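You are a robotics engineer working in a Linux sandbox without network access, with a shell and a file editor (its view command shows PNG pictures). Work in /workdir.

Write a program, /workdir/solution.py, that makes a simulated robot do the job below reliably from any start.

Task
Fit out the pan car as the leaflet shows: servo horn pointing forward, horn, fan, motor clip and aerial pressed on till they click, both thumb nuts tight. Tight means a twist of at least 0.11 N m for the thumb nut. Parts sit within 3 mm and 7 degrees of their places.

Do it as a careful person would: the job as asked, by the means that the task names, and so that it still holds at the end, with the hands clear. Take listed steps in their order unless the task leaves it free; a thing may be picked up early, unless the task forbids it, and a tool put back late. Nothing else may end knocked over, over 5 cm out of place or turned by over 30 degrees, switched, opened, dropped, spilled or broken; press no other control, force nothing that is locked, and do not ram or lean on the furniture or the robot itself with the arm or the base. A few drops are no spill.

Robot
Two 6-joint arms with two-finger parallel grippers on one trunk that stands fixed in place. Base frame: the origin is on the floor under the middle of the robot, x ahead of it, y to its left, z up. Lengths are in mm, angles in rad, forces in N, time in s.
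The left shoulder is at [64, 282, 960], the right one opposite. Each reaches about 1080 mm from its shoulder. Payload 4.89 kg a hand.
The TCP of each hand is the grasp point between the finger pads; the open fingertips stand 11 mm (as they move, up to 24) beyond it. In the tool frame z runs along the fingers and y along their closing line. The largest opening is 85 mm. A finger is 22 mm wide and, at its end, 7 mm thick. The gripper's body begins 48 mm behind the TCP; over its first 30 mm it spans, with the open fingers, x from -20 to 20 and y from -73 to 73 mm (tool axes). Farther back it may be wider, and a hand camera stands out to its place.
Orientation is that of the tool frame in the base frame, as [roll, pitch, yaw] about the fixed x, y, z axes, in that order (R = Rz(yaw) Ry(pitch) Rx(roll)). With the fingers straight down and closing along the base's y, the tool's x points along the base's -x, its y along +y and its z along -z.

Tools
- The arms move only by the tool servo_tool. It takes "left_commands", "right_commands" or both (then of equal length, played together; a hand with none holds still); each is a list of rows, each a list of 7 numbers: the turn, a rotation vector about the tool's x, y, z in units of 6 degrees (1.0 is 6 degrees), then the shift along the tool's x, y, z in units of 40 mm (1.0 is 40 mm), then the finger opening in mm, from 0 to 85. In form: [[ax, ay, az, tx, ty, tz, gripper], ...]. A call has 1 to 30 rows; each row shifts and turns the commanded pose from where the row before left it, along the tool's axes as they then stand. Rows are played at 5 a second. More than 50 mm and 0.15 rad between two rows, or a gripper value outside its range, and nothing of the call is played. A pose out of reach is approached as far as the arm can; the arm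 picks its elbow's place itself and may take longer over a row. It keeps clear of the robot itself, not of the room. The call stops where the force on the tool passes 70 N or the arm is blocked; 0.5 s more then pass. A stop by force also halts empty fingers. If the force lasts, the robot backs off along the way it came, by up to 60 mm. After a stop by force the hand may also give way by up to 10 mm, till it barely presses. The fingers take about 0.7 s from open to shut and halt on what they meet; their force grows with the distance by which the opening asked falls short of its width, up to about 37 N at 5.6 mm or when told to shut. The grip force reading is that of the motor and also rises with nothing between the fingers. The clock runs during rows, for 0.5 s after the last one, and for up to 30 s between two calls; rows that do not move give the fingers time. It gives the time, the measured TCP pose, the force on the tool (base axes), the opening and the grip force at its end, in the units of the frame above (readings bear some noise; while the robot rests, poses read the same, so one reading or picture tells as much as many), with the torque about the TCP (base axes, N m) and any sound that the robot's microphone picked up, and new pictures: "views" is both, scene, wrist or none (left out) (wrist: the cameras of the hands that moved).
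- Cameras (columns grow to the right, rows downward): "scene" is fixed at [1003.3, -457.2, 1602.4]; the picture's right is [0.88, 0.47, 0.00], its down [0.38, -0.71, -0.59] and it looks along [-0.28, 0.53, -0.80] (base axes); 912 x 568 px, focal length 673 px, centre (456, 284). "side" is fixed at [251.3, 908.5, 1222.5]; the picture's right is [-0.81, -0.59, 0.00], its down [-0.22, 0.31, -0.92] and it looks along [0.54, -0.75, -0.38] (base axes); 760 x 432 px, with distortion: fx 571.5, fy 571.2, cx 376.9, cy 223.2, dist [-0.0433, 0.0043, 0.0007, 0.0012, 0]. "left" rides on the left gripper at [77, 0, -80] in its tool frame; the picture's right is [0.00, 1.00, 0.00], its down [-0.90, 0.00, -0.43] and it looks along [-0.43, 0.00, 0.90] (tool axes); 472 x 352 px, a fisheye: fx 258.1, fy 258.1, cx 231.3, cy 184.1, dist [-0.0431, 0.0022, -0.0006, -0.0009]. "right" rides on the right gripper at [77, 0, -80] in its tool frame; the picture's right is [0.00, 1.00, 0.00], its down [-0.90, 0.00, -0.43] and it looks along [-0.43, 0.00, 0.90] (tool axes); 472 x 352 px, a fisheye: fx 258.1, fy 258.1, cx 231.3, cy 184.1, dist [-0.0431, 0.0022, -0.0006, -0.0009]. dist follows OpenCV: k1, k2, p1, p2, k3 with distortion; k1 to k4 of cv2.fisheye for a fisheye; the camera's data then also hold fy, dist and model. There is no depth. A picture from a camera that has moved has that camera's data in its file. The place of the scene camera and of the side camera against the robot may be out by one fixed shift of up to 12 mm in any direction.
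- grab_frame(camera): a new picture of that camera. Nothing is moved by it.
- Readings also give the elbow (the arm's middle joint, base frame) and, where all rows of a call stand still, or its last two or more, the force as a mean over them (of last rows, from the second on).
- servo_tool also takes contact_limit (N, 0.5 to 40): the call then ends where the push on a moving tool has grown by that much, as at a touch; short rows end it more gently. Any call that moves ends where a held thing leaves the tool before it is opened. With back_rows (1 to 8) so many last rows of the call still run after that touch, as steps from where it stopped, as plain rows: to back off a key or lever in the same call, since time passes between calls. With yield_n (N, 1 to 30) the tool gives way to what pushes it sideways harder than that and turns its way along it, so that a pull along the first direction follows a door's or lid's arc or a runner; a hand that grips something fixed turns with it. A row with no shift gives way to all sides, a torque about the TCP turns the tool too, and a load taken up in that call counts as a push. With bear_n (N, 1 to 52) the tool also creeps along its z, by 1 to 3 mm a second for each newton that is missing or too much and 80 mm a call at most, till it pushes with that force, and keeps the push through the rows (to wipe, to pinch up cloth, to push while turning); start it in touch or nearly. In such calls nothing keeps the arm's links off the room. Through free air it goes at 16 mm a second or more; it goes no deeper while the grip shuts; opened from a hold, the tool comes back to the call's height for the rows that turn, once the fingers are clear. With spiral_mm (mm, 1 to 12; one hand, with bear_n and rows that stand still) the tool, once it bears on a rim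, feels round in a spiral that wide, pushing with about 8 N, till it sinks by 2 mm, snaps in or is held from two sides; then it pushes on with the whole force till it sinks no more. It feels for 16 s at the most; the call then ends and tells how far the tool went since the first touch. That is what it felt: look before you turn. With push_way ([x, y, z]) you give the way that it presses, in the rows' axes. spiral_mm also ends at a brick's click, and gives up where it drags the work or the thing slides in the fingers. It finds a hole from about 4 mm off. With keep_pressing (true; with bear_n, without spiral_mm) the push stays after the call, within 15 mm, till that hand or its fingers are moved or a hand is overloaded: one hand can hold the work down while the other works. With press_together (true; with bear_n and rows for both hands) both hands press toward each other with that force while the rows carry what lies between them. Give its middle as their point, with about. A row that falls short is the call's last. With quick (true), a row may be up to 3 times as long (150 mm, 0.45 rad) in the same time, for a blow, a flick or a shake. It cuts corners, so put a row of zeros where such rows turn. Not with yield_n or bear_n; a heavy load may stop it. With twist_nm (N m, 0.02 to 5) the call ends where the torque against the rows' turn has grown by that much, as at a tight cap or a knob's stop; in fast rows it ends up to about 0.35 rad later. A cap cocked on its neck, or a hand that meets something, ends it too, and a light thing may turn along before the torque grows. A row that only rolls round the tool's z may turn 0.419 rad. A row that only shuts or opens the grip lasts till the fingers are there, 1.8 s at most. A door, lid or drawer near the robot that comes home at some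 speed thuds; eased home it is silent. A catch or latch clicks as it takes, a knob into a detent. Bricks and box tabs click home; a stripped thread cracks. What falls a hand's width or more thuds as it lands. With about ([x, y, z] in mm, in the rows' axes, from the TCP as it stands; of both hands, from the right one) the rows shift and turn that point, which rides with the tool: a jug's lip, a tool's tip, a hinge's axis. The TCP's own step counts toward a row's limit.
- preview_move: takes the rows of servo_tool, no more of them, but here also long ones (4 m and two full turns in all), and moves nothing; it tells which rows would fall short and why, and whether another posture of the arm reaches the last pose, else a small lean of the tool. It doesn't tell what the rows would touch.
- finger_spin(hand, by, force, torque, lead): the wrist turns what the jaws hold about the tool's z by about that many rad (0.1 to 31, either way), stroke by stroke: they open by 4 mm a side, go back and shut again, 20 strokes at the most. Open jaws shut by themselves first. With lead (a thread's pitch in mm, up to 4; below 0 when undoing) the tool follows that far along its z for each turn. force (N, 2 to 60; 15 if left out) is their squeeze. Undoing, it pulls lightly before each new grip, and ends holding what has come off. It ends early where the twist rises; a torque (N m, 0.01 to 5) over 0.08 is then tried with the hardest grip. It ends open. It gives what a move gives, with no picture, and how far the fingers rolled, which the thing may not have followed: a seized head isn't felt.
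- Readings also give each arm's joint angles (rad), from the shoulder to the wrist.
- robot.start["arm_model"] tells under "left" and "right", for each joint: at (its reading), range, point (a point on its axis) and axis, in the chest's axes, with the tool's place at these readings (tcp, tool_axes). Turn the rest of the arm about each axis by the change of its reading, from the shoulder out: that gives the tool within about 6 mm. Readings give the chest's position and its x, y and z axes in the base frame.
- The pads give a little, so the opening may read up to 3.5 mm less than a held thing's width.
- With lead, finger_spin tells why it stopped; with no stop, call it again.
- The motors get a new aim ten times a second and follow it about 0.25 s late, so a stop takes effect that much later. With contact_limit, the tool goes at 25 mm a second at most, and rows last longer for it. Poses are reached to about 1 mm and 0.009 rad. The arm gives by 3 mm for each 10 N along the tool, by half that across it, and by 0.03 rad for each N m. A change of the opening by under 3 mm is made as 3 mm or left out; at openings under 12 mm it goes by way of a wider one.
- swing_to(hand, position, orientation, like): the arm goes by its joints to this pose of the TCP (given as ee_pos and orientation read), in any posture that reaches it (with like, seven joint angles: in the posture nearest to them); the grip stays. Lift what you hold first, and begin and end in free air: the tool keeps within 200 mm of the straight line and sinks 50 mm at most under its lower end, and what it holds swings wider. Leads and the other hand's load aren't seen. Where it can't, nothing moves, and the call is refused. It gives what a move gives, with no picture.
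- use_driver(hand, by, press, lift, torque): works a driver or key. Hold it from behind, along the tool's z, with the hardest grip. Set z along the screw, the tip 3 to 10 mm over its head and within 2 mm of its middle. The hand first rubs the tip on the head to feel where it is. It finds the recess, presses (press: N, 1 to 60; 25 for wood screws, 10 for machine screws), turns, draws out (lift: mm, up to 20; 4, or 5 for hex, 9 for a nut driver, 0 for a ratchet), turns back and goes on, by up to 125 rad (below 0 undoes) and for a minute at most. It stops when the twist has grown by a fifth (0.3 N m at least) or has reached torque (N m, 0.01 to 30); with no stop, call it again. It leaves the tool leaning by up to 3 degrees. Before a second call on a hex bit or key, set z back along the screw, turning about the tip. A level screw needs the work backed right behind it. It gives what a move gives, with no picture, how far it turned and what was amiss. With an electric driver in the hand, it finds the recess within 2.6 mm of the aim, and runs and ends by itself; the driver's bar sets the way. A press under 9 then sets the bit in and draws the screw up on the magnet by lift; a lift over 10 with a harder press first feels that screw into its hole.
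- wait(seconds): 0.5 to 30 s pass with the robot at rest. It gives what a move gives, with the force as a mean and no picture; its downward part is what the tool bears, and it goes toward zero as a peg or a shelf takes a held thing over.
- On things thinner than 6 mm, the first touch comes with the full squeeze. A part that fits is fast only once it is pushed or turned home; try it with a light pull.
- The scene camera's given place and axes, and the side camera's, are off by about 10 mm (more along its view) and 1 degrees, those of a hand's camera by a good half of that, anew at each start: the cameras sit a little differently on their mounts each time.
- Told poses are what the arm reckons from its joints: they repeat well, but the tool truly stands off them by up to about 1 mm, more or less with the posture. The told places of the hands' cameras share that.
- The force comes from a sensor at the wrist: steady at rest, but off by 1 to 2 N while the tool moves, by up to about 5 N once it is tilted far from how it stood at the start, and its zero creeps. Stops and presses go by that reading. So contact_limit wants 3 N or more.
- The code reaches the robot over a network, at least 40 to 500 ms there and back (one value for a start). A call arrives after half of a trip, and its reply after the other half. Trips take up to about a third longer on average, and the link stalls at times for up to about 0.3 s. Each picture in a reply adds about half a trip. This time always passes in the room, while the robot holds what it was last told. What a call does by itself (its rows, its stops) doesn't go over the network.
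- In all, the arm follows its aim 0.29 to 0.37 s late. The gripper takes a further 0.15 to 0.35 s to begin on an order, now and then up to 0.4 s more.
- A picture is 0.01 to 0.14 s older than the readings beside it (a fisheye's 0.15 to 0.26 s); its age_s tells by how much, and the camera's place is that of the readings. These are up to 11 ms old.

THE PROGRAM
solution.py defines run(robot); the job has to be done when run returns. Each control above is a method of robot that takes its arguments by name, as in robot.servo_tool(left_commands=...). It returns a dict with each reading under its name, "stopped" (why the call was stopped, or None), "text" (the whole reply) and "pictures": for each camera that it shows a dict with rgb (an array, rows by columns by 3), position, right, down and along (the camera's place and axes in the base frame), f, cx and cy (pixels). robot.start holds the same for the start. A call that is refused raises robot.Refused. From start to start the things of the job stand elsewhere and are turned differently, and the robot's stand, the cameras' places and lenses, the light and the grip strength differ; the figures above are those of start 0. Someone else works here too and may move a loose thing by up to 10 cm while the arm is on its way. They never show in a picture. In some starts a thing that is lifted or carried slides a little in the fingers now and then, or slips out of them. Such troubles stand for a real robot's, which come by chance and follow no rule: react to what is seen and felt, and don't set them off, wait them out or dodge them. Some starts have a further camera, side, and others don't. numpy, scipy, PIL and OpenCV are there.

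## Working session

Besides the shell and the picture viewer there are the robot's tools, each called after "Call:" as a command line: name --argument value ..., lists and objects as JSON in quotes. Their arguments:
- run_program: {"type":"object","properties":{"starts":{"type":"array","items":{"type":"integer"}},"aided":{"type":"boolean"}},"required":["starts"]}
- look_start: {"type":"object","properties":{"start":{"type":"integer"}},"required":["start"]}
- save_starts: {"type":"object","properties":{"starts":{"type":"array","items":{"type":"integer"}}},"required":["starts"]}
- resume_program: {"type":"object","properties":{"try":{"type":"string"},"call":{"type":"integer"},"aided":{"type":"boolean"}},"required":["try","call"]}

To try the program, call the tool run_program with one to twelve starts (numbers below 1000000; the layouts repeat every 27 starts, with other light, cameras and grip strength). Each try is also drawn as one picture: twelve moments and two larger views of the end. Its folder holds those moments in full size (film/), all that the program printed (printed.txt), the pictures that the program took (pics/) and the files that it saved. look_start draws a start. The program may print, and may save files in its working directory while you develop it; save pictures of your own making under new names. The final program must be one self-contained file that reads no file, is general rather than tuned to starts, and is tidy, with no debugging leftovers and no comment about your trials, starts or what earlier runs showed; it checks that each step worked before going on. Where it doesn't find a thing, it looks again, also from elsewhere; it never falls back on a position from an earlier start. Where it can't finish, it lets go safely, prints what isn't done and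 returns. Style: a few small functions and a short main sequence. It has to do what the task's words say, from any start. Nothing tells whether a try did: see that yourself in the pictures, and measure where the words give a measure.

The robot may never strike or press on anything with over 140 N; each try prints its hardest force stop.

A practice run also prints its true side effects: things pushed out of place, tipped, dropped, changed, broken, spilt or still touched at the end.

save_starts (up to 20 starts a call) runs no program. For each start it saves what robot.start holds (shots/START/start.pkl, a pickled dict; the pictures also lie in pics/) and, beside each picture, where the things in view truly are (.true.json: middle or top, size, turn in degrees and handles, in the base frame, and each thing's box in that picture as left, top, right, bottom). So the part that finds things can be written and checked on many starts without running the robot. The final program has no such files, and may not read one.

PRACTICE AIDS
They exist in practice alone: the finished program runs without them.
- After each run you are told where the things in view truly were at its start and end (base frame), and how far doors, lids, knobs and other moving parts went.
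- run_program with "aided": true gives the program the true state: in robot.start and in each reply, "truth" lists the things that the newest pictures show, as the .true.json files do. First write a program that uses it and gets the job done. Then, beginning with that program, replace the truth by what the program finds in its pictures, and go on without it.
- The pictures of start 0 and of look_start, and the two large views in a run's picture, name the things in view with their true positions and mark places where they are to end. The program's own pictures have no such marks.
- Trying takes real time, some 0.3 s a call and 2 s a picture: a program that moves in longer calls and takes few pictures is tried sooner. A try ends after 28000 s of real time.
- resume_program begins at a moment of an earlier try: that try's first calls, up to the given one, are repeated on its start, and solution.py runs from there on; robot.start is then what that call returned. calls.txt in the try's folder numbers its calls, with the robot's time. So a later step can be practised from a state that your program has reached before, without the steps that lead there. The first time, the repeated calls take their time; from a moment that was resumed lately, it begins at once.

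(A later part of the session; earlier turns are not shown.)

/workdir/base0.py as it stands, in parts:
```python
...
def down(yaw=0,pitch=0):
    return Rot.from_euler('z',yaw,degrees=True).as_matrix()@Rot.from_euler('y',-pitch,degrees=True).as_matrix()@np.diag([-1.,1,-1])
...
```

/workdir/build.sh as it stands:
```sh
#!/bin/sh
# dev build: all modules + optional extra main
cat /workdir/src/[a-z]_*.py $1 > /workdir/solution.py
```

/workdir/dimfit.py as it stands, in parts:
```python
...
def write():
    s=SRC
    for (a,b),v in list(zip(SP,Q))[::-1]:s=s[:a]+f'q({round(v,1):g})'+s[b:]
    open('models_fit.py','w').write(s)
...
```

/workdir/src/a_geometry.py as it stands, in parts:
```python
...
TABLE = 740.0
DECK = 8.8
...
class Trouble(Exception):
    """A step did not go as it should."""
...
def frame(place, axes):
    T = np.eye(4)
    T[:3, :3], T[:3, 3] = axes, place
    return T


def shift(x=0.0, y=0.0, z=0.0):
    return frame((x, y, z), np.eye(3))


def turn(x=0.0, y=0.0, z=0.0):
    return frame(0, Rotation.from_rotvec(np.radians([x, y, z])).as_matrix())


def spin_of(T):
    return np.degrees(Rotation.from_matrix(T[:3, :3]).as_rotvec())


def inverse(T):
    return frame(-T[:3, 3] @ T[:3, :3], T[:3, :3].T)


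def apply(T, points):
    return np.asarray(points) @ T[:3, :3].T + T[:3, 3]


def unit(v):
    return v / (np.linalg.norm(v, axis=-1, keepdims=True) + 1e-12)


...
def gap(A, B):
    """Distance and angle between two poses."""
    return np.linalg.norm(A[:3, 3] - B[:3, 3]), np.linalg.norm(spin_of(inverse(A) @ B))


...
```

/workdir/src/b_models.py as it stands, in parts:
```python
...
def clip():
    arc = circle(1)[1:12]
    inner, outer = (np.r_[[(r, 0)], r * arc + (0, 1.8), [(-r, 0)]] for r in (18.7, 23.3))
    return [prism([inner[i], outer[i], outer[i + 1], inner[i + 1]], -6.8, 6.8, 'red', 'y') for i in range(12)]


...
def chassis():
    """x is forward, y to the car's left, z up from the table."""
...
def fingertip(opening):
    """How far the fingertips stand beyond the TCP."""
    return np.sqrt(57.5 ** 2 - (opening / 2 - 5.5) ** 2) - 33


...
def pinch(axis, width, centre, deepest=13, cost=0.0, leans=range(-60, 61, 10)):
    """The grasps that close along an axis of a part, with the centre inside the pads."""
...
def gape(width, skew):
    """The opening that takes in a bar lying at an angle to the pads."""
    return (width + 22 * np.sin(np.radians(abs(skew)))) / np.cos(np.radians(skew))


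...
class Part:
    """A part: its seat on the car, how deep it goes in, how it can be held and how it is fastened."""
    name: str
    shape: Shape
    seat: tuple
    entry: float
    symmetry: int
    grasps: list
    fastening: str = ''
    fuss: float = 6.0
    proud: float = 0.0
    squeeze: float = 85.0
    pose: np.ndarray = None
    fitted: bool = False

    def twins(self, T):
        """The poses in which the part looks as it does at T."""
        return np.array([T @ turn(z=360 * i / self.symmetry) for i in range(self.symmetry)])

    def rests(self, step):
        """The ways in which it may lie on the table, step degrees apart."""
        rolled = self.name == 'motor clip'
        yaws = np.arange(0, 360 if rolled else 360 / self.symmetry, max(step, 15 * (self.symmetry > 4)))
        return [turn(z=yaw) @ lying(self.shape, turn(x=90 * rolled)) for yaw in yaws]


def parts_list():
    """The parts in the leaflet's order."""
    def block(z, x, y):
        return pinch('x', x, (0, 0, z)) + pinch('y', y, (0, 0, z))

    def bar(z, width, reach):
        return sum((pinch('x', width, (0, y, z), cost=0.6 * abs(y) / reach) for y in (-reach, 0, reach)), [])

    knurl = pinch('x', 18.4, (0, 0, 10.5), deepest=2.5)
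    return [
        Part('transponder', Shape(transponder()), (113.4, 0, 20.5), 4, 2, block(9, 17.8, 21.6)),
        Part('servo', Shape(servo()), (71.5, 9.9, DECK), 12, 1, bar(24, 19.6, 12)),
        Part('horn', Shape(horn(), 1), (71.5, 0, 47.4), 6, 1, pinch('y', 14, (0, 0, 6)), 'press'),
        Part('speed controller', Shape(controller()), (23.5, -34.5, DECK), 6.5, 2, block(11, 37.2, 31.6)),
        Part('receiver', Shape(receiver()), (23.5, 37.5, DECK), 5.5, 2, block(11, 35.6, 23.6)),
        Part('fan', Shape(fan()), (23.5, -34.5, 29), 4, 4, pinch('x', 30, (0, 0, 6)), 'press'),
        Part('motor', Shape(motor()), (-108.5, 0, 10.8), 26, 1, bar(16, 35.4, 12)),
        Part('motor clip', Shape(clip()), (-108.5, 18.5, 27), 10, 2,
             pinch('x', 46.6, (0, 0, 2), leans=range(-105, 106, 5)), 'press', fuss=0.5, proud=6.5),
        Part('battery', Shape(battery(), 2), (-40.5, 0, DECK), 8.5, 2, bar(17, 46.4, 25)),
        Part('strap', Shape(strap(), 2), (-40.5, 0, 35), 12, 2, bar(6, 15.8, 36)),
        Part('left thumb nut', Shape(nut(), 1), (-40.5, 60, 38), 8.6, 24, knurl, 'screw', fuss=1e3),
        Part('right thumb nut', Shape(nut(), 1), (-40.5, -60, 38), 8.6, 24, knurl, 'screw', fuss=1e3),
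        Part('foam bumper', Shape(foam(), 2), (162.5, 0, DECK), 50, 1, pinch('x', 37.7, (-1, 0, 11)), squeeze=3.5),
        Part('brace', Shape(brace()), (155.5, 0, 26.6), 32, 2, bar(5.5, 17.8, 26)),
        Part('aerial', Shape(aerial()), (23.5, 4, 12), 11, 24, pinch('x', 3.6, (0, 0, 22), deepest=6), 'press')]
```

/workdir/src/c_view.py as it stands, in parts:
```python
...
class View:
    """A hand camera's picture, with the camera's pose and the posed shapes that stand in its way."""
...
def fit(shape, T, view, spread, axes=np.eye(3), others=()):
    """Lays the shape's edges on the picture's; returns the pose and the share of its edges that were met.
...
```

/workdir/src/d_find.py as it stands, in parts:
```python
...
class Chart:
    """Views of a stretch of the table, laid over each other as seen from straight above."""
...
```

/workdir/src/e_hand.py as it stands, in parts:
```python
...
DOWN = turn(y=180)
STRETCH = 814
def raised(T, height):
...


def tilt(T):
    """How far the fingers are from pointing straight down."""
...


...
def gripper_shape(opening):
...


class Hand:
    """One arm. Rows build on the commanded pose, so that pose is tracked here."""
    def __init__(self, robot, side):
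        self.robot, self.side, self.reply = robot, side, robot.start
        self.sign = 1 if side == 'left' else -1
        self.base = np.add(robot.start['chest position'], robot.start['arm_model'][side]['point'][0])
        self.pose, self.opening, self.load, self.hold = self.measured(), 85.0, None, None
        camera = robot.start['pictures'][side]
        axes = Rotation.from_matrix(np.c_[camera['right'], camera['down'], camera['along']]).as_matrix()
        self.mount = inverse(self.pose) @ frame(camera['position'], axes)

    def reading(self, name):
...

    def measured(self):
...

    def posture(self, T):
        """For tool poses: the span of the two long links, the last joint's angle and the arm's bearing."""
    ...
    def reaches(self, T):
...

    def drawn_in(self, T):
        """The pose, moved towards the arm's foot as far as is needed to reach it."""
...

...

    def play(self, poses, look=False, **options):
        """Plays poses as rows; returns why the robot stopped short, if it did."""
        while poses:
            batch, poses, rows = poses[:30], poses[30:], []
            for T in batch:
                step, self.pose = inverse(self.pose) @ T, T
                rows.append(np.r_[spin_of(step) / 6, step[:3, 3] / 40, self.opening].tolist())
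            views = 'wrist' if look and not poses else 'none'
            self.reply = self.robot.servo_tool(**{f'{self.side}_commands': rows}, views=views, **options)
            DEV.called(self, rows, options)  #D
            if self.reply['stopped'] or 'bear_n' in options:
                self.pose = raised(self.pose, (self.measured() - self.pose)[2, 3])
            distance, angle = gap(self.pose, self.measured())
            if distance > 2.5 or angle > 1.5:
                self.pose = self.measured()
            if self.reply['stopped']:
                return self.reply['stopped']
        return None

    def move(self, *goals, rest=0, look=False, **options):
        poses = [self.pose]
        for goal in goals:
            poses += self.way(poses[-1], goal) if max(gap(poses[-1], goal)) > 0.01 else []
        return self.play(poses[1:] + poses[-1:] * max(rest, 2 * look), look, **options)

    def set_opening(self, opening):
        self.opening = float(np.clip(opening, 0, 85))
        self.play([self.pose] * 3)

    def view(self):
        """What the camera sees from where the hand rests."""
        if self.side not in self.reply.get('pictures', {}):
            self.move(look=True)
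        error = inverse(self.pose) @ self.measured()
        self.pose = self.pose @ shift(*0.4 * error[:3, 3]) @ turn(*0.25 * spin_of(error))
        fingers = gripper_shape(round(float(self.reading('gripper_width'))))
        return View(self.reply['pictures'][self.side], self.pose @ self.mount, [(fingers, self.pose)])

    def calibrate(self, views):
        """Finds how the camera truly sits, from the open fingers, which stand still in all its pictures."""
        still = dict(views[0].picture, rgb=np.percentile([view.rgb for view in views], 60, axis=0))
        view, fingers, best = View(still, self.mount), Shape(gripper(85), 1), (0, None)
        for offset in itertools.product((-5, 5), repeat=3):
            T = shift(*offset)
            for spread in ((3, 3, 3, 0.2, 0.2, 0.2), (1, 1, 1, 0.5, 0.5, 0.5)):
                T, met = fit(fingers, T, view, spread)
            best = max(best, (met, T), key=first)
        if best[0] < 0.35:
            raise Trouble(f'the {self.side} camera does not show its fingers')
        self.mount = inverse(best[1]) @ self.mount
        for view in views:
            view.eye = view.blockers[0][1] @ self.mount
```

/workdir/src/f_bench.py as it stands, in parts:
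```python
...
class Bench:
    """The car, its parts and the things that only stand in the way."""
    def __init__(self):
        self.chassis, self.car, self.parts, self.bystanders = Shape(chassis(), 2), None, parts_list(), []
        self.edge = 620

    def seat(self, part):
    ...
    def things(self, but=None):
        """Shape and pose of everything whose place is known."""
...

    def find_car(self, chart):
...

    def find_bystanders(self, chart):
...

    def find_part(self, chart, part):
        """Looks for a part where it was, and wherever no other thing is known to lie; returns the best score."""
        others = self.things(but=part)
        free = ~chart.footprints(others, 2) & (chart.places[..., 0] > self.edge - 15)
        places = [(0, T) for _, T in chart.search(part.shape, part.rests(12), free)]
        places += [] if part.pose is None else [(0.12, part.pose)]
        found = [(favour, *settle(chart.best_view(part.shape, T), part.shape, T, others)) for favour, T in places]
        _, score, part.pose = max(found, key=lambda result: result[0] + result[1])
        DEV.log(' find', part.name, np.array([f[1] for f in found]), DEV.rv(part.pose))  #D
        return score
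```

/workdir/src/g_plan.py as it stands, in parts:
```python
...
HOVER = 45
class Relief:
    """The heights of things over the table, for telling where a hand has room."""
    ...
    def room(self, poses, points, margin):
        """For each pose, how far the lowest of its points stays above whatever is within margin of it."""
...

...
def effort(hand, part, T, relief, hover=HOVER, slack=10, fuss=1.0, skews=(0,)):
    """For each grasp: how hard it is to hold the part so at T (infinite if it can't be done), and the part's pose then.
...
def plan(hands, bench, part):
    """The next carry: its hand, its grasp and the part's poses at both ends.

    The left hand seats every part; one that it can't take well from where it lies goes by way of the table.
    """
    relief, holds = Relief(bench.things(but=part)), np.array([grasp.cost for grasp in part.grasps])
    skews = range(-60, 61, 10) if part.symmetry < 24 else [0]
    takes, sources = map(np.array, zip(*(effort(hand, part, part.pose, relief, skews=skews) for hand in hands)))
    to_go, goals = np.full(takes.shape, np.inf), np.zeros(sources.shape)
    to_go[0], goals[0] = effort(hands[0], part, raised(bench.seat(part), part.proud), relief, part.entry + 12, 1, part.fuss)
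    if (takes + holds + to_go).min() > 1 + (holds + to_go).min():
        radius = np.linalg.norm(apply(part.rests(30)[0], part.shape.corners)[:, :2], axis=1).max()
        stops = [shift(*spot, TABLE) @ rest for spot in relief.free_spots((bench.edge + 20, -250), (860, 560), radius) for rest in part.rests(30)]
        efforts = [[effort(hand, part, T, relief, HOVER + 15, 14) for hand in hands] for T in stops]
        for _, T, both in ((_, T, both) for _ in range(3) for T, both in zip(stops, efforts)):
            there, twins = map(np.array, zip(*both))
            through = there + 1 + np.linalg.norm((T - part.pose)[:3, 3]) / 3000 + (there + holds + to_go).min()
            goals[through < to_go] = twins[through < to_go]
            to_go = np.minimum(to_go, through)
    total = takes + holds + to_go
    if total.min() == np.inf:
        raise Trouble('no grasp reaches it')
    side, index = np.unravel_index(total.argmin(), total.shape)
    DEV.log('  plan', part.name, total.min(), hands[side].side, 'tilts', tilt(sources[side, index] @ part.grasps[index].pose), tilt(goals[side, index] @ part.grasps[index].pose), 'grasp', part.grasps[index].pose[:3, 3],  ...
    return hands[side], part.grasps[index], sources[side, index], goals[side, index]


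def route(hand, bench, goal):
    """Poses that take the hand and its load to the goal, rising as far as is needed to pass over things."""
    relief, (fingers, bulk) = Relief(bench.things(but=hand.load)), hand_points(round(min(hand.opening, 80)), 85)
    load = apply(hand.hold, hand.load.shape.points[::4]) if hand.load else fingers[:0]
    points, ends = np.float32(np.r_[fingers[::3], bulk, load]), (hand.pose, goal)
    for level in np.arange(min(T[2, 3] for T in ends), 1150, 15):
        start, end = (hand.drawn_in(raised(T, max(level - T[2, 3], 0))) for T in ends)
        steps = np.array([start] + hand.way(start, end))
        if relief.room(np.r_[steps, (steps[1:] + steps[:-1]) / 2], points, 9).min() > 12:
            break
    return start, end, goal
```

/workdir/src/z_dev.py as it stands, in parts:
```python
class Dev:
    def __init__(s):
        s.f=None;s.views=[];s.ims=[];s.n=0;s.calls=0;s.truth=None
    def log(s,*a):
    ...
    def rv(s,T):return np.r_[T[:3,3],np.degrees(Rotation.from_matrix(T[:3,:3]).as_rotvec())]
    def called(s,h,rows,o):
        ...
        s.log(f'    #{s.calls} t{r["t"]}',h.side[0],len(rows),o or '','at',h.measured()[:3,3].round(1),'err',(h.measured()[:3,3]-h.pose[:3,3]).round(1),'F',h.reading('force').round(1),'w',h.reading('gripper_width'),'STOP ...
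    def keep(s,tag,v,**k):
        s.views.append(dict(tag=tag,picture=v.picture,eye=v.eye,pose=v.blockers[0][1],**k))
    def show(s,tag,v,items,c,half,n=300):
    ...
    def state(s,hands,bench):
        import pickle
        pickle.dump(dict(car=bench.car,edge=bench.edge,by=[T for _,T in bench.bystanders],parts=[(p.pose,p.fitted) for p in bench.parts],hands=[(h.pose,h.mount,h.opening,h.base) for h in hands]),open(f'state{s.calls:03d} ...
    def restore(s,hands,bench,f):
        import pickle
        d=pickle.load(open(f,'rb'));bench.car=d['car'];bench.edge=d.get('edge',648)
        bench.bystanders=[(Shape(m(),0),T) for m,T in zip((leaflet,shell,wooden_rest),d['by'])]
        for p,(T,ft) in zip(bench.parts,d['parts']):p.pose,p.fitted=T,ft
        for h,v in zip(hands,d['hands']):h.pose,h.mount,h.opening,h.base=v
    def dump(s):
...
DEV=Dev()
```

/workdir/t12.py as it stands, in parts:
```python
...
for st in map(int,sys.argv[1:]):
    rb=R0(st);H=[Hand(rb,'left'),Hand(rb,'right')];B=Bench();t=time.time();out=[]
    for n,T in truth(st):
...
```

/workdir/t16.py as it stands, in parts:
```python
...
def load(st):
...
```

```bash
cd /workdir; python3 - <<'EOF'
def sub(f,a,b,n=1):
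    s=open(f).read();assert s.count(a)>=1,(f,a);open(f,'w').write(s.replace(a,b) if n==0 else s.replace(a,b,n))
f='src/b_models.py'
sub(f,"26, 1, bar(16, 35.4, 12)),","26, 1, bar(16, 35.4, 12) + pinch('y', 64, (0, -6.5, 16), cost=1.5)),")
sub(f,"    proud: float = 0.0\n","")
sub(f,"'press', fuss=0.5, proud=6.5)","'poke', fuss=0.5)")
sub(f,"    def twins(self, T):",'''    @property
    def proud(self):
        """How far above its seat it may come to rest before it is fastened."""
        return {'': 2.3, 'press': 3, 'poke': 6.5, 'screw': 6.3}[self.fastening]

    def twins(self, T):''')
f='src/g_plan.py'
sub(f,"    to_go[0], goals[0] = effort(hands[0], part, raised(bench.seat(part), part.proud), relief, part.entry + 12, 1, part.fuss)",
"    seat = raised(bench.seat(part), part.proud * (part.fastening == 'poke'))\n    to_go[0], goals[0] = effort(hands[0], part, seat, relief, part.entry + 12, 1, part.fuss)")
sub(f,"def route(",'''def nearer(hand, bench, part):
    """The closest place to which the car can slide so that the hand stands upright over the part's seat."""
    loose = Relief([(shape, T) for shape, T in bench.things() if T is not bench.car and T[2, 3] < TABLE + DECK - 1])
    outline = np.float32(bench.chassis.points * (1, 1, 0))
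    for distance, angle in itertools.product(range(0, 140, 5), sorted(range(-80, 81, 10), key=abs)):
        step = apply(turn(z=angle), np.r_[distance * unit(hand.base[:2] - bench.seat(part)[:2, 3]), 0])
        if hand.posture(shift(*step) @ raised(bench.seat(part), 60) @ DOWN)[0] < STRETCH - 5 * bool(distance):
            path = np.array([shift(*share * step) @ bench.car for share in np.linspace(0, 1, 12)])
            if not distance or loose.room(path[1:], outline, 9).min() > -3:
                return path[-1]
    raise Trouble('there is no room to bring the car within reach')


def route(''')
f='src/e_hand.py'
s=open(f).read()
a=s.index('    def play(');b=s.index('    def calibrate')
s=s[:a]+'''    def play(self, poses, look=False, **options):
        """Plays poses as rows; returns whether a touch that was asked for ended them."""
        while poses:
            batch, poses, rows = poses[:30], poses[30:], []
            for T in batch:
                step, self.pose = inverse(self.pose) @ T, T
                rows.append(np.r_[spin_of(step) / 6, step[:3, 3] / 40, self.opening].tolist())
            views = 'wrist' if look and not poses else 'none'
            self.reply = self.robot.servo_tool(**{f'{self.side}_commands': rows}, views=views, **options)
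            DEV.called(self, rows, options)  #D
            self.clicks += 'snap' in self.reply['text']
            stopped = self.reply['stopped']
            if stopped or 'bear_n' in options:
                self.pose = raised(self.pose, (self.measured() - self.pose)[2, 3])
            distance, angle = gap(self.pose, self.measured())
            if distance > 2.5 or angle > 1.5 or 'spiral_mm' in options:
                self.pose = self.measured()
            if stopped and 'as much as was asked' not in stopped and 'spiral_mm' not in options:
                raise Trouble(stopped)
            if stopped:
                return True
        return False

    def move(self, *goals, rest=0, look=False, **options):
        poses = [self.pose]
        for goal in goals:
            poses += self.way(poses[-1], goal) if max(gap(poses[-1], goal)) > 0.01 else []
        return self.play(poses[1:] + poses[-1:] * max(rest, 2 * look), look, **options)

    def bear(self, force, **options):
        """Pushes straight down."""
        self.play([self.pose] * 8, bear_n=force, push_way=(-self.pose[2, :3]).tolist(), **options)

    def set_opening(self, opening, look=False):
        self.opening = float(np.clip(opening, 0, 85))
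        self.play([self.pose] * 3, look)

    def width(self):
        return float(self.reading('gripper_width'))

    def view(self):
        """What the camera sees from where the hand rests."""
        if self.side not in self.reply.get('pictures', {}):
            self.move(look=True)
        error = inverse(self.pose) @ self.measured()
        self.pose = self.pose @ shift(*0.4 * error[:3, 3]) @ turn(*0.25 * spin_of(error))
        return View(self.reply['pictures'][self.side], self.pose @ self.mount, [(gripper_shape(round(self.width())), self.pose)])

'''+s[b:]
open(f,'w').write(s)
sub(f,"self.pose, self.opening, self.load, self.hold = self.measured(), 85.0, None, None",
"self.pose, self.opening, self.clicks, self.calibrated = self.measured(), 85.0, 0, False\n        self.load, self.hold, self.taken_at = None, None, None")
sub(f,"        self.mount = inverse(best[1]) @ self.mount\n","        self.mount, self.calibrated = inverse(best[1]) @ self.mount, True\n")
sub('src/f_bench.py',"        self.edge = 620\n","        self.edge, self.home = 620, None\n")
EOF
cat > src/h_work.py <<'EOF'

# ---------------------------------------------------------------- looking

FOUND = 0.2


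def travel(hand, bench, goal):
    """Goes to the goal over whatever is in between, and returns the view from there."""
    hand.move(*route(hand, bench, goal), look=True)
    return hand.view()


def park(hand):
    home = shift(560, 520 * hand.sign, 1000) @ DOWN
    if gap(hand.pose, home)[0] > 5:
        hand.move(hand.drawn_in(raised(hand.pose, max(920 - hand.pose[2, 3], 0))), home)


def survey(hands, bench):
    """Looks over the whole table with both hand cameras and finds the car and the loose parts."""
    views = []
    for hand, lanes in zip(hands[::-1], ((-260, -60), (120, 320, 520, 700))):
        park(hands[hand.sign > 0])
        seen, hand.opening = [], 85
        for T in ([shift(760, y, 950) @ turn(y=5) for y in lanes] + [shift(930, y, 930) @ turn(y=-15) for y in lanes[::-1]]):
            hand.move(T @ DOWN, look=True)
            seen.append(hand.view())
        if not hand.calibrated:
            hand.calibrate(seen)
        views += seen
        [DEV.keep('survey', v) for v in seen]  #D
    coarse, fine = Chart(views, (590, -420), (1240, 860), 4), Chart(views, (590, -420), (1200, 800), 2)
    bench.find_bystanders(coarse)
    bench.find_car(coarse)
    for part in sorted(bench.parts, key=lambda part: (part.name == 'foam bumper', -np.ptp(part.shape.corners))):
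        if not part.fitted:
            bench.find_part(fine, part)
    bench.edge = min([apply(part.pose, part.shape.middle)[0] for part in bench.parts if not part.fitted] + [bench.edge])


def find_again(hands, bench, part):
    """Looks for a part from above where it last was, and failing that over the whole table."""
    hand = min(hands, key=lambda hand: np.linalg.norm(hand.base - part.pose[:3, 3]))
    park(hands[hand.sign > 0])
    hand.opening, middle = 85, part.pose[:2, 3]
    view = travel(hand, bench, hand.drawn_in(shift(*middle, 900) @ turn(y=5) @ DOWN))
    score = bench.find_part(Chart([view], middle - 150, middle + 150, 1.6), part)
    DEV.show('again', view, [(part.shape, part.pose)], (*middle, TABLE), 160, 600)  #D
    if score < 0.4:
        survey(hands, bench)


def measure_car(bench, view, spread):
    others = [(part.shape, bench.seat(part)) for part in bench.parts if part.fitted]
    T, met = fit(bench.chassis, bench.car, view, spread, others=others)
    DEV.log('  car', met, DEV.rv(inverse(bench.car) @ T))  #D
    DEV.show('car', view, [(bench.chassis, T)] + others, (view.eye @ shift(z=150))[:3, 3], 90)  #D
    if met < 0.15:
        raise Trouble('the car is not where it was')
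    bench.car = T


def measure_hold(hand, view, T, spread, axes):
    """Measures how the part, which is close to T, sits in the fingers; returns the share of its edges that show."""
    pose, met = fit(hand.load.shape, T, view, spread, axes)
    DEV.log('  hold', met, (pose - T)[:3, 3] @ hand.pose[:3, :3], spin_of(inverse(hand.pose) @ pose @ inverse(T) @ hand.pose), DEV.error(hand, pose))  #D
    DEV.show('hold', view, [(hand.load.shape, pose)], apply(pose, hand.load.shape.middle), 12 + np.ptp(hand.load.shape.corners) / 2)  #D
    hand.hold = inverse(hand.pose) @ pose
    return met


def check_seated(hand, bench, part, twin):
    hand.opening = 85
    hand.move(hand.drawn_in(raised(hand.pose, 35)), look=True)
    view = hand.view()
    measure_car(bench, view, (1, 1, 0.5, 0.1, 0.1, 0.5))
    T, met = fit(part.shape, bench.car @ twin, view, (1.5, 1.5, 0.5, 1, 1, 3), others=bench.things(but=part))
    DEV.log('  CHECK', part.name, met, DEV.rv(inverse(bench.car @ twin) @ T))  #D
    DEV.show('check', view, [(part.shape, T)] + bench.things(but=part)[3:], apply(T, part.shape.middle), 15 + np.ptp(part.shape.corners) / 2)  #D


# ---------------------------------------------------------------- handling

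def grip(hand, goal, opening, width, squeeze=85):
    """Lowers the open fingers to the goal and shuts them on a thing of that width."""
    hand.opening = min(opening, 85)
    hand.move(raised(goal, HOVER - 5), rest=3)
    hand.move(raised(goal, 20))
    if hand.move(goal, contact_limit=8):
        raise Trouble('the fingers met something')
    hand.set_opening(width - squeeze)
    hand.move(look=True)
    if not width - 5 < hand.width() < width + 4:
        hand.set_opening(opening)
        raise Trouble('the fingers did not shut on it')


def release(hand, margin, rise):
    hand.load = None
    hand.set_opening(max(hand.width() + margin, 12))
    hand.move(hand.drawn_in(raised(hand.pose, rise)))


def pick(hand, bench, part, grasp, T):
    """Takes the part, which will stand as T has it once the fingers are shut."""
    expected, hand.opening = part.pose, 85
    view = travel(hand, bench, raised(T @ grasp.pose, HOVER))
    middle = apply(expected, part.shape.middle)[:2]
    score = bench.find_part(Chart([view], middle - 90, middle + 90, 1.2), part)
    seen = min(part.twins(part.pose), key=lambda twin: gap(twin, expected)[1])
    seen = seen if part.symmetry < 24 else frame(seen[:3, 3], expected[:3, :3])
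    DEV.log('  seen', score, DEV.rv(inverse(expected) @ seen), DEV.error(hand, seen, part))  #D
    DEV.show('seen', view, [(part.shape, seen)], apply(expected, part.shape.middle), 12 + np.ptp(part.shape.corners) / 2)  #D
    if score < FOUND or gap(seen, expected)[0] > 12 or gap(seen, expected)[1] > 15:
        part.pose = expected
        raise Trouble('it is not where it was')
    skew = min(gap(twin, T)[1] for twin in part.twins(expected))
    T = seen @ inverse(expected) @ T
    grip(hand, T @ grasp.pose, gape(grasp.width, skew) + 10, grasp.width, part.squeeze)
    hand.load, hand.taken_at = part, hand.pose
    play = 1 + skew / 10
    measure_hold(hand, hand.view(), T, (play, play, 0.01, 0.01, 0.01, 2 * play), np.eye(3))
    part.pose = hand.pose @ hand.hold
    hand.move(hand.drawn_in(raised(hand.pose, HOVER)))


def set_down(hand, bench, goal):
    """Lowers the load till it stands on the table, with the tool close to the goal, and lets go."""
    hand.move(*route(hand, bench, raised(goal, 18)))
    hand.move(raised(goal, -3), contact_limit=4)
    hand.load.pose = goal @ hand.hold
    release(hand, 9, HOVER)


def insert(hand, bench, twin):
    """Brings the load over its seat, measures both there, and lowers it in."""
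    part = hand.load
    view = travel(hand, bench, raised(bench.car @ twin @ inverse(hand.hold), part.entry + 12))
    before = hand.hold
    met = measure_hold(hand, view, hand.pose @ before, (1.5, 0.1, 0.15, 0.2, 0.3, 0.3), hand.pose[:3, :3])
    _T, _m = fit(part.shape, hand.pose @ before, view, (3, 0.1, 3, 0.2, 6, 0.3), hand.pose[:3, :3]); DEV.log('  wide', _m, (_T - hand.pose @ before)[:3, 3] @ hand.pose[:3, :3], spin_of(inverse(hand.pose) @ _T @ inverse(before)))  #D
    if met < 0.12 or gap(before, hand.hold)[0] > 1.3:
        hand.hold = before
        raise Trouble('it has slid in the fingers')
    view.blockers.append((part.shape, hand.pose @ hand.hold))
    measure_car(bench, view, (2, 2, 0.5, 0.1, 0.1, 0.7))
    goal = bench.car @ twin @ inverse(hand.hold)
    hand.move(raised(goal, part.entry + 4), rest=1)
    hand.move(raised(goal, -4), contact_limit=5)
    DEV.log('  seated', (hand.pose - goal)[:3, 3])  #D
    if (hand.pose - goal)[2, 3] > part.proud:
        hand.bear(8, spiral_mm=3)
        DEV.log('  spiral', (hand.pose - goal)[:3, 3])  #D
    if (hand.pose - goal)[2, 3] > part.proud:
        raise Trouble('it does not go in')


def press(hand, clicks):
    """Pushes down, harder and harder, till a further click is heard; returns whether one was."""
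    for force in (18, 32, 50):
        if hand.clicks == clicks:
            hand.bear(force)
    return hand.clicks > clicks


def poke(hand, bench, part, clicks):
    """Presses a part that lies loose in its seat home with the shut fingertips."""
    top = raised(bench.seat(part), part.shape.high[2])
    poses = np.array([top @ turn(z=yaw) @ turn(y=180 + lean) @ shift(8 * np.sign(lean), 0, -fingertip(0))
                      for yaw in range(0, 360, 90) for lean in range(-30, 31, 5)])
    goal = min(poses[hand.reaches(raised(poses, 30))], key=lambda T: tilt(T) + abs(hand.posture(T)[1]) / 100)
    hand.opening = 0
    hand.move(*route(hand, bench, raised(goal, 12)), rest=2)
    hand.move(raised(goal, -4), contact_limit=5)
    clicked = press(hand, clicks)
    hand.move(raised(goal, 12))
    return clicked


def screw(hand):
    """Runs the held nut down its stud and tightens it."""
    for _ in range(5):
        hand.reply = hand.robot.finger_spin(hand=hand.side, by=18, force=20, torque=0.15, lead=0.8)
        DEV.called(hand, [], {})  #D
        hand.pose = hand.measured()
        if hand.reply['stopped']:
            break
    if 'torque asked for' not in str(hand.reply['stopped']):
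        hand.load = None
        raise Trouble('it does not get tight')


def seat(hand, bench, T):
    """Puts the load in its seat, turned as T has it, fastens it and looks at the result."""
    part, clicks = hand.load, hand.clicks
    twin = min(part.twins(shift(*part.seat)), key=lambda twin: gap(bench.car @ twin, T)[1])
    insert(hand, bench, twin)
    if part.fastening == 'screw':
        screw(hand)
    fast = part.fastening in ('', 'screw') or part.fastening == 'press' and press(hand, clicks)
    part.pose = bench.car @ twin
    release(hand, 4 + min(part.squeeze, 4) % 4, 12)
    if not fast and not poke(hand, bench, part, clicks):
        raise Trouble('it does not click')
    check_seated(hand, bench, part, twin)
    part.fitted = True


def slide_car(hand, bench, goal):
    """Takes the car by its battery and slides it over the table."""
    battery = next(part for part in bench.parts if part.name == 'battery')
    costs, stands = effort(hand, battery, bench.seat(battery), Relief(bench.things(but=battery)))
    holds, way = inverse(bench.car) @ stands @ np.array([grasp.pose for grasp in battery.grasps]), (goal - bench.car)[:3, 3]
    costs = np.where(hand.reaches(raised(goal @ holds, HOVER)), costs + [grasp.cost for grasp in battery.grasps], np.inf)
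    if costs.min() == np.inf:
        raise Trouble('no grasp reaches the car')
    hand.opening, width = 85, battery.grasps[0].width
    measure_car(bench, travel(hand, bench, raised(bench.car @ holds[costs.argmin()], HOVER)), (2, 2, 0.5, 0.1, 0.1, 0.7))
    grip(hand, bench.car @ holds[costs.argmin()], width + 10, width)
    DEV.log('  slide', way)  #D
    start = hand.pose
    try:
        hand.play([shift(*share * way) @ start for share in np.linspace(0, 1, 2 + int(np.linalg.norm(way) / 6))])
    finally:
        bench.car = shift(*(hand.pose - start)[:2, 3]) @ bench.car
        release(hand, 9, HOVER)
    hand.opening = 85
    hand.move(look=True, rest=4)
    for spread in ((4, 4, 0.1, 0.1, 0.1, 2), (1.5, 1.5, 0.5, 0.1, 0.1, 0.7)):
        measure_car(bench, hand.view(), spread)


def place_car(hands, bench, part):
    """Draws the car near for a nut that is out of reach, and puts it back afterwards."""
    goal = nearer(hands[0], bench, part) if part.fastening == 'screw' else bench.home
    if goal is not None and gap(goal, bench.car)[0] > (1 if part.fastening == 'screw' else 20):
        bench.home = bench.car if bench.home is None else bench.home
        park(hands[1])
        slide_car(hands[0], bench, goal)


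def let_go(hand, bench):
    """Puts what the hand holds back where it was taken, and lifts the hand clear."""
    with suppress(Trouble):
        hand.move(hand.drawn_in(raised(hand.pose, max(TABLE + 110 - hand.pose[2, 3], 0))))
        if hand.load and hand.width() > 1.5:
            set_down(hand, bench, hand.taken_at)
    hand.load = None


def fit_part(hands, bench, part):
    """Carries the part to its seat and fastens it; after a mishap it finds the part again and starts afresh."""
    for _ in range(12):
        try:
            place_car(hands, bench, part)
            hand, grasp, source, goal = plan(hands, bench, part)
            park(hands[hand.sign > 0])
            pick(hand, bench, part, grasp, source)
            if gap(goal, bench.seat(part))[0] < 15:
                return seat(hand, bench, goal)
            set_down(hand, bench, goal @ inverse(hand.hold))
        except Trouble as trouble:
            print(f'{part.name}: {trouble}')
            DEV.log('  TROUBLE', part.name, trouble); DEV.troubles += 1  #D
            if DEV.troubles > DEV.most: raise  #D
            for hand in hands:
                let_go(hand, bench)
            find_again(hands, bench, part)
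    raise Trouble(f'the {part.name} could not be fitted')
EOF
python3 - <<'EOF'
def sub(f,a,b,n=1):
    s=open(f).read();assert s.count(a)>=1,(f,a);open(f,'w').write(s.replace(a,b) if n==0 else s.replace(a,b,n))
f='/workdir/src/z_dev.py'
sub(f,"s.truth=None","s.truth=None;s.troubles=0;s.most=6")
sub(f,"    def keep(",'''    def error(s,h,T,part=None):
        part=part or h.load;tr=h.reply.get('truth')
        if not tr:return ''
        if isinstance(tr,dict):tr=tr.get('things',tr)
        key={'motor':'brushless motor','horn':'horn','servo':'steering servo','battery':'race battery','foam bumper':'foam'}.get(part.name,part.name.replace('left ','').replace('right ',''))
        c=apply(T,part.shape.middle);c=[np.array(t['centre'])-c for t in tr if key in t['name']]
        if not c:return 'truth: unseen'
        return 'truth off (tool) %s'%(min(c,key=np.linalg.norm)@h.pose[:3,:3]).round(1)
    def keep(''')
sub(f,"pose=v.blockers[0][1],","pose=v.blockers[0][1],width=round(2*v.blockers[0][0].solids[0][0][0,0,1]*-1-0.4),")
sub(f,"edge=bench.edge,","edge=bench.edge,home=bench.home,")
sub(f,"bench.edge=d.get('edge',648)","bench.edge=d.get('edge',648);bench.home=d.get('home')")
sub(f,"h.pose,h.mount,h.opening,h.base=v","h.pose,h.mount,h.opening,h.base=v;h.calibrated=True")
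sub('/workdir/src/f_bench.py',"self.edge, self.home = 620, None","self.edge, self.home = np.inf, None")
sub('/workdir/src/f_bench.py',"> self.edge - 15)","> min(self.edge, 620) - 15)")
EOF
cat > t18.py <<'EOF'
from t16 import *
DEV.log=lambda *a:None
for st in range(27):
    H,B=load(st);out=[]
    for p in B.parts[:10]:p.fitted=True
    for p in B.parts[10:12]:
        try:T=nearer(H[0],B,p);out.append((T-B.car)[:2,3].round());B.car=T
        except Trouble as e:out.append('FAIL')
        p.fitted=True
    if any(isinstance(o,str) or o.any() for o in out):print(st,*out)
EOF
export OMP_NUM_THREADS=1; sed -i 's/B=Bench();t=time/B=Bench();B.edge=630;t=time/' t12.py; python3 t18.py
```

```text
1 [0. 0.] [-14.   6.]
8 [0. 0.] [-19.   5.]
15 [0. 0.] [-14.   4.]
16 [0. 0.] [-10.   2.]
18 [0. 0.] [-62.  21.]
19 [0. 0.] [-43.  13.]
23 [0. 0.] [-33.  11.]
```

```bash
cd /workdir; python3 - <<'EOF'
def sub(f,a,b,n=1):
    s=open(f).read();assert s.count(a)>=1,(f,a);open(f,'w').write(s.replace(a,b) if n==0 else s.replace(a,b,n))
f='src/h_work.py'
sub(f,"release(hand, 4 + min(part.squeeze, 4) % 4, 12)","release(hand, 4, 12)")
sub(f,"hand.set_opening(max(hand.width() + margin, 12))","hand.set_opening(max(hand.gripped + margin, 12))")
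sub(f,"    hand.set_opening(width - squeeze)\n","    hand.gripped = width\n    hand.set_opening(width - squeeze)\n")
sub('src/e_hand.py',"self.load, self.hold, self.taken_at = None, None, None","self.load, self.hold, self.taken_at, self.gripped = None, None, None, 0")
EOF
cat > m1.py <<'EOF'

def run(robot):
    import traceback
    hands, bench = [Hand(robot, 'left'), Hand(robot, 'right')], Bench()
    try:
        survey(hands, bench)
        for part in bench.parts:
            DEV.log('==', part.name); DEV.state(hands, bench)
            fit_part(hands, bench, part)
        park(hands[0])
        DEV.log('== DONE')
    except Exception:
        print(traceback.format_exc()[-300:]); DEV.log(traceback.format_exc())
    DEV.dump()
EOF
./build.sh m1.py; python3 -c "import solution"
```

```text
(no output)
```

Call:
run_program --starts '[0,18,23]' --aided true

```text
start 0: the program ran to its end; ended at 1037 s after 328 calls; force stops 1, the hardest at 70 N; side effects: none; picture: runs/016_start0/film.png
truly, at the start (base frame, mm): pan car chassis middle [845.0, 216.0, 769.0], turned -90.0 degrees; steering servo middle [689.0, 465.0, 761.0], turned 0.0 degrees; radio receiver middle [666.0, 105.0, 748.0], turned 16.0 degrees; speed controller middle [670.0, 22.0, 752.0], turned 169.0 degrees; lap transponder middle [977.0, 362.0, 747.0], turned -42.0 degrees; short race battery middle [892.0, -10.0, 752.0], turned -89.0 degrees; battery strap middle [865.0, -122.0, 745.0], turned 172.0 degrees; foam bumper middle [950.0, 497.0, 749.0], turned -77.0 degrees; bumper brace middle [824.0, 545.0, 744.0], turned 153.0 degrees; brushless motor middle [742.0, -211.0, 758.0], turned -38.0 degrees; servo horn middle [986.0, 206.0, 745.0], turned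 -107.0 degrees; cooling fan middle [805.0, -136.0, 745.0], turned -153.0 degrees; motor clip middle [631.0, 219.0, 747.0], turned 76.0 degrees; aerial mast middle [704.0, 525.0, 782.0], turned -120.0 degrees; thumb nut middle [933.0, -103.0, 746.0], turned -33.0 degrees; thumb nut middle [912.0, -200.0, 746.0], turned -70.0 degrees
truly, at the end (base frame, mm): pan car chassis middle [849.0, 215.0, 769.0], turned -91.0 degrees; steering servo middle [840.0, 287.0, 770.0], turned -91.0 degrees; radio receiver middle [811.0, 240.0, 757.0], turned 89.0 degrees; speed controller middle [883.0, 238.0, 761.0], turned -91.0 degrees; lap transponder middle [851.0, 329.0, 767.0], turned -92.0 degrees; short race battery middle [848.0, 174.0, 762.0], turned -91.0 degrees; battery strap middle [848.0, 174.0, 779.0], turned 89.0 degrees; foam bumper middle [950.0, 497.0, 749.0], turned -77.0 degrees; bumper brace middle [824.0, 545.0, 744.0], turned 153.0 degrees; brushless motor middle [853.0, 106.0, 769.0], turned -91.0 degrees; servo horn middle [850.0, 295.0, 792.0], turned -88.0 degrees; cooling fan middle [883.0, 238.0, 774.0], turned -91.0 degrees; motor clip middle [828.0, 107.0, 780.0], turned 87.0 degrees; aerial mast middle [704.0, 525.0, 782.0], turned -120.0 degrees; thumb nut middle [788.0, 175.0, 784.0], turned -24.0 degrees; thumb nut middle [908.0, 173.0, 784.0], turned -62.0 degrees
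servo: it has slid in the fingers
servo: it has slid in the fingers
left thumb nut: stopped in row 3 (left hand): the held thing left the tool; the commanded pose is now the measured one
right thumb nut: stopped in row 2 (right hand): the held thing left the tool; the commanded pose is now the measured one
right thumb nut: there is no room to bring the car within reach
right thumb nut: it does not get tight
right thumb nut: there is no room to bring the car within reach
goal = nearer(hands[0], bench, part) if part.fastening == 'screw' else bench.home
           ~~~~~~^^^^^^^^^^^^^^^^^^^^^^^
  File "solution.py", line 933, in nearer
    raise Trouble('there is no room to bring the car within reach')
<run_path>.Trouble: there is no room to bring the car within reach

start 18: the program ran to its end; ended at 1063 s after 327 calls; force stops 0; side effects: none; picture: runs/016_start18/film.png
truly, at the start (base frame, mm): pan car chassis middle [926.0, 160.0, 769.0], turned -96.0 degrees; steering servo middle [768.0, 331.0, 761.0], turned 4.0 degrees; radio receiver middle [757.0, 517.0, 748.0], turned 141.0 degrees; speed controller middle [730.0, 182.0, 752.0], turned 96.0 degrees; lap transponder middle [764.0, 23.0, 747.0], turned -99.0 degrees; short race battery middle [1005.0, -94.0, 752.0], turned -79.0 degrees; battery strap middle [937.0, -211.0, 745.0], turned -121.0 degrees; foam bumper middle [913.0, 401.0, 749.0], turned -100.0 degrees; bumper brace middle [745.0, 439.0, 744.0], turned 53.0 degrees; brushless motor middle [820.0, -194.0, 758.0], turned -139.0 degrees; servo horn middle [1074.0, 419.0, 745.0], turned 132.0 degrees; cooling fan middle [726.0, 258.0, 745.0], turned 56.0 degrees; motor clip middle [890.0, -114.0, 747.0], turned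 -100.0 degrees; aerial mast middle [807.0, 371.0, 782.0], turned -74.0 degrees; thumb nut middle [759.0, -128.0, 746.0], turned 134.0 degrees; thumb nut middle [744.0, -207.0, 746.0], turned -78.0 degrees
truly, at the end (base frame, mm): pan car chassis middle [922.0, 159.0, 769.0], turned -97.0 degrees; steering servo middle [921.0, 232.0, 770.0], turned -97.0 degrees; radio receiver middle [887.0, 187.0, 757.0], turned 83.0 degrees; speed controller middle [958.0, 178.0, 761.0], turned 83.0 degrees; lap transponder middle [936.0, 273.0, 767.0], turned -97.0 degrees; short race battery middle [917.0, 119.0, 762.0], turned -97.0 degrees; battery strap middle [917.0, 119.0, 779.0], turned -97.0 degrees; foam bumper middle [941.0, 319.0, 758.0], turned -97.0 degrees; bumper brace middle [940.0, 314.0, 771.0], turned 83.0 degrees; brushless motor middle [914.0, 51.0, 769.0], turned -97.0 degrees; servo horn middle [932.0, 239.0, 792.0], turned -97.0 degrees; cooling fan middle [958.0, 178.0, 774.0], turned 83.0 degrees; motor clip middle [890.0, 54.0, 780.0], turned 83.0 degrees; aerial mast middle [920.0, 183.0, 794.0], turned -94.0 degrees; thumb nut middle [976.0, 112.0, 784.0], turned 149.0 degrees; thumb nut middle [857.0, 126.0, 784.0], turned -52.0 degrees
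foam bumper: stopped in row 3 (left hand): the held thing left the tool; the commanded pose is now the measured one

start 23: the program ran to its end; ended at 1115 s after 342 calls; force stops 0; side effects: pc bumper is still touched; picture: runs/016_start23/film.png
truly, at the start (base frame, mm): pan car chassis middle [895.0, 166.0, 769.0], turned -90.0 degrees; steering servo middle [744.0, 314.0, 761.0], turned 27.0 degrees; radio receiver middle [1037.0, 265.0, 748.0], turned -67.0 degrees; speed controller middle [729.0, -43.0, 752.0], turned 53.0 degrees; lap transponder middle [814.0, 535.0, 747.0], turned -4.0 degrees; short race battery middle [941.0, -58.0, 752.0], turned 102.0 degrees; battery strap middle [1089.0, -191.0, 745.0], turned 18.0 degrees; foam bumper middle [907.0, 398.0, 749.0], turned -88.0 degrees; bumper brace middle [741.0, 402.0, 744.0], turned 143.0 degrees; brushless motor middle [757.0, -126.0, 758.0], turned -35.0 degrees; servo horn middle [695.0, 132.0, 745.0], turned 20.0 degrees; cooling fan middle [717.0, 78.0, 745.0], turned -50.0 degrees; motor clip middle [822.0, -254.0, 747.0], turned 176.0 degrees; aerial mast middle [900.0, 486.0, 782.0], turned -73.0 degrees; thumb nut middle [940.0, -141.0, 746.0], turned -16.0 degrees; thumb nut middle [918.0, -191.0, 746.0], turned -132.0 degrees
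truly, at the end (base frame, mm): pan car chassis middle [895.0, 164.0, 769.0], turned -90.0 degrees; steering servo middle [886.0, 236.0, 770.0], turned -90.0 degrees; radio receiver middle [858.0, 188.0, 757.0], turned -90.0 degrees; speed controller middle [929.0, 187.0, 761.0], turned 89.0 degrees; lap transponder middle [896.0, 278.0, 767.0], turned -90.0 degrees; short race battery middle [895.0, 123.0, 762.0], turned 90.0 degrees; battery strap middle [896.0, 123.0, 779.0], turned 90.0 degrees; foam bumper middle [896.0, 324.0, 790.0], turned -91.0 degrees; bumper brace middle [741.0, 402.0, 744.0], turned 143.0 degrees; brushless motor middle [900.0, 55.0, 769.0], turned -90.0 degrees; servo horn middle [896.0, 244.0, 792.0], turned -90.0 degrees; cooling fan middle [929.0, 187.0, 774.0], turned 0.0 degrees; motor clip middle [876.0, 55.0, 780.0], turned 88.0 degrees; aerial mast middle [900.0, 486.0, 782.0], turned -73.0 degrees; thumb nut middle [955.0, 123.0, 784.0], turned 4.0 degrees; thumb nut middle [835.0, 124.0, 784.0], turned -92.0 degrees
strap: the fingers did not shut on it
strap: the fingers did not shut on it
strap: stopped in row 3 (right hand): the held thing left the tool; the commanded pose is now the measured one
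foam bumper: stopped in row 2 (left hand): the held thing left the tool; the commanded pose is now the measured one
foam bumper: stopped in row 2 (left hand): the held thing left the tool; the commanded pose is now the measured one
foam bumper: stopped in row 2 (left hand): the held thing left the tool; the commanded pose is now the measured one
foam bumper: stopped in row 2 (left hand): the held thing left the tool; the commanded pose is now the measured one
* look), look, **options)
           ~~~~~~~~~^^^^^^^^^^^^^^^^^^^^^^^^^^^^^^^^^^^^^^^^^^^^^^^^^^^^^^^^^^^^^^^
  File "solution.py", line 753, in play
    raise Trouble(stopped)
<run_path>.Trouble: stopped in row 2 (left hand): the held thing left the tool; the commanded pose is now the measured one
```

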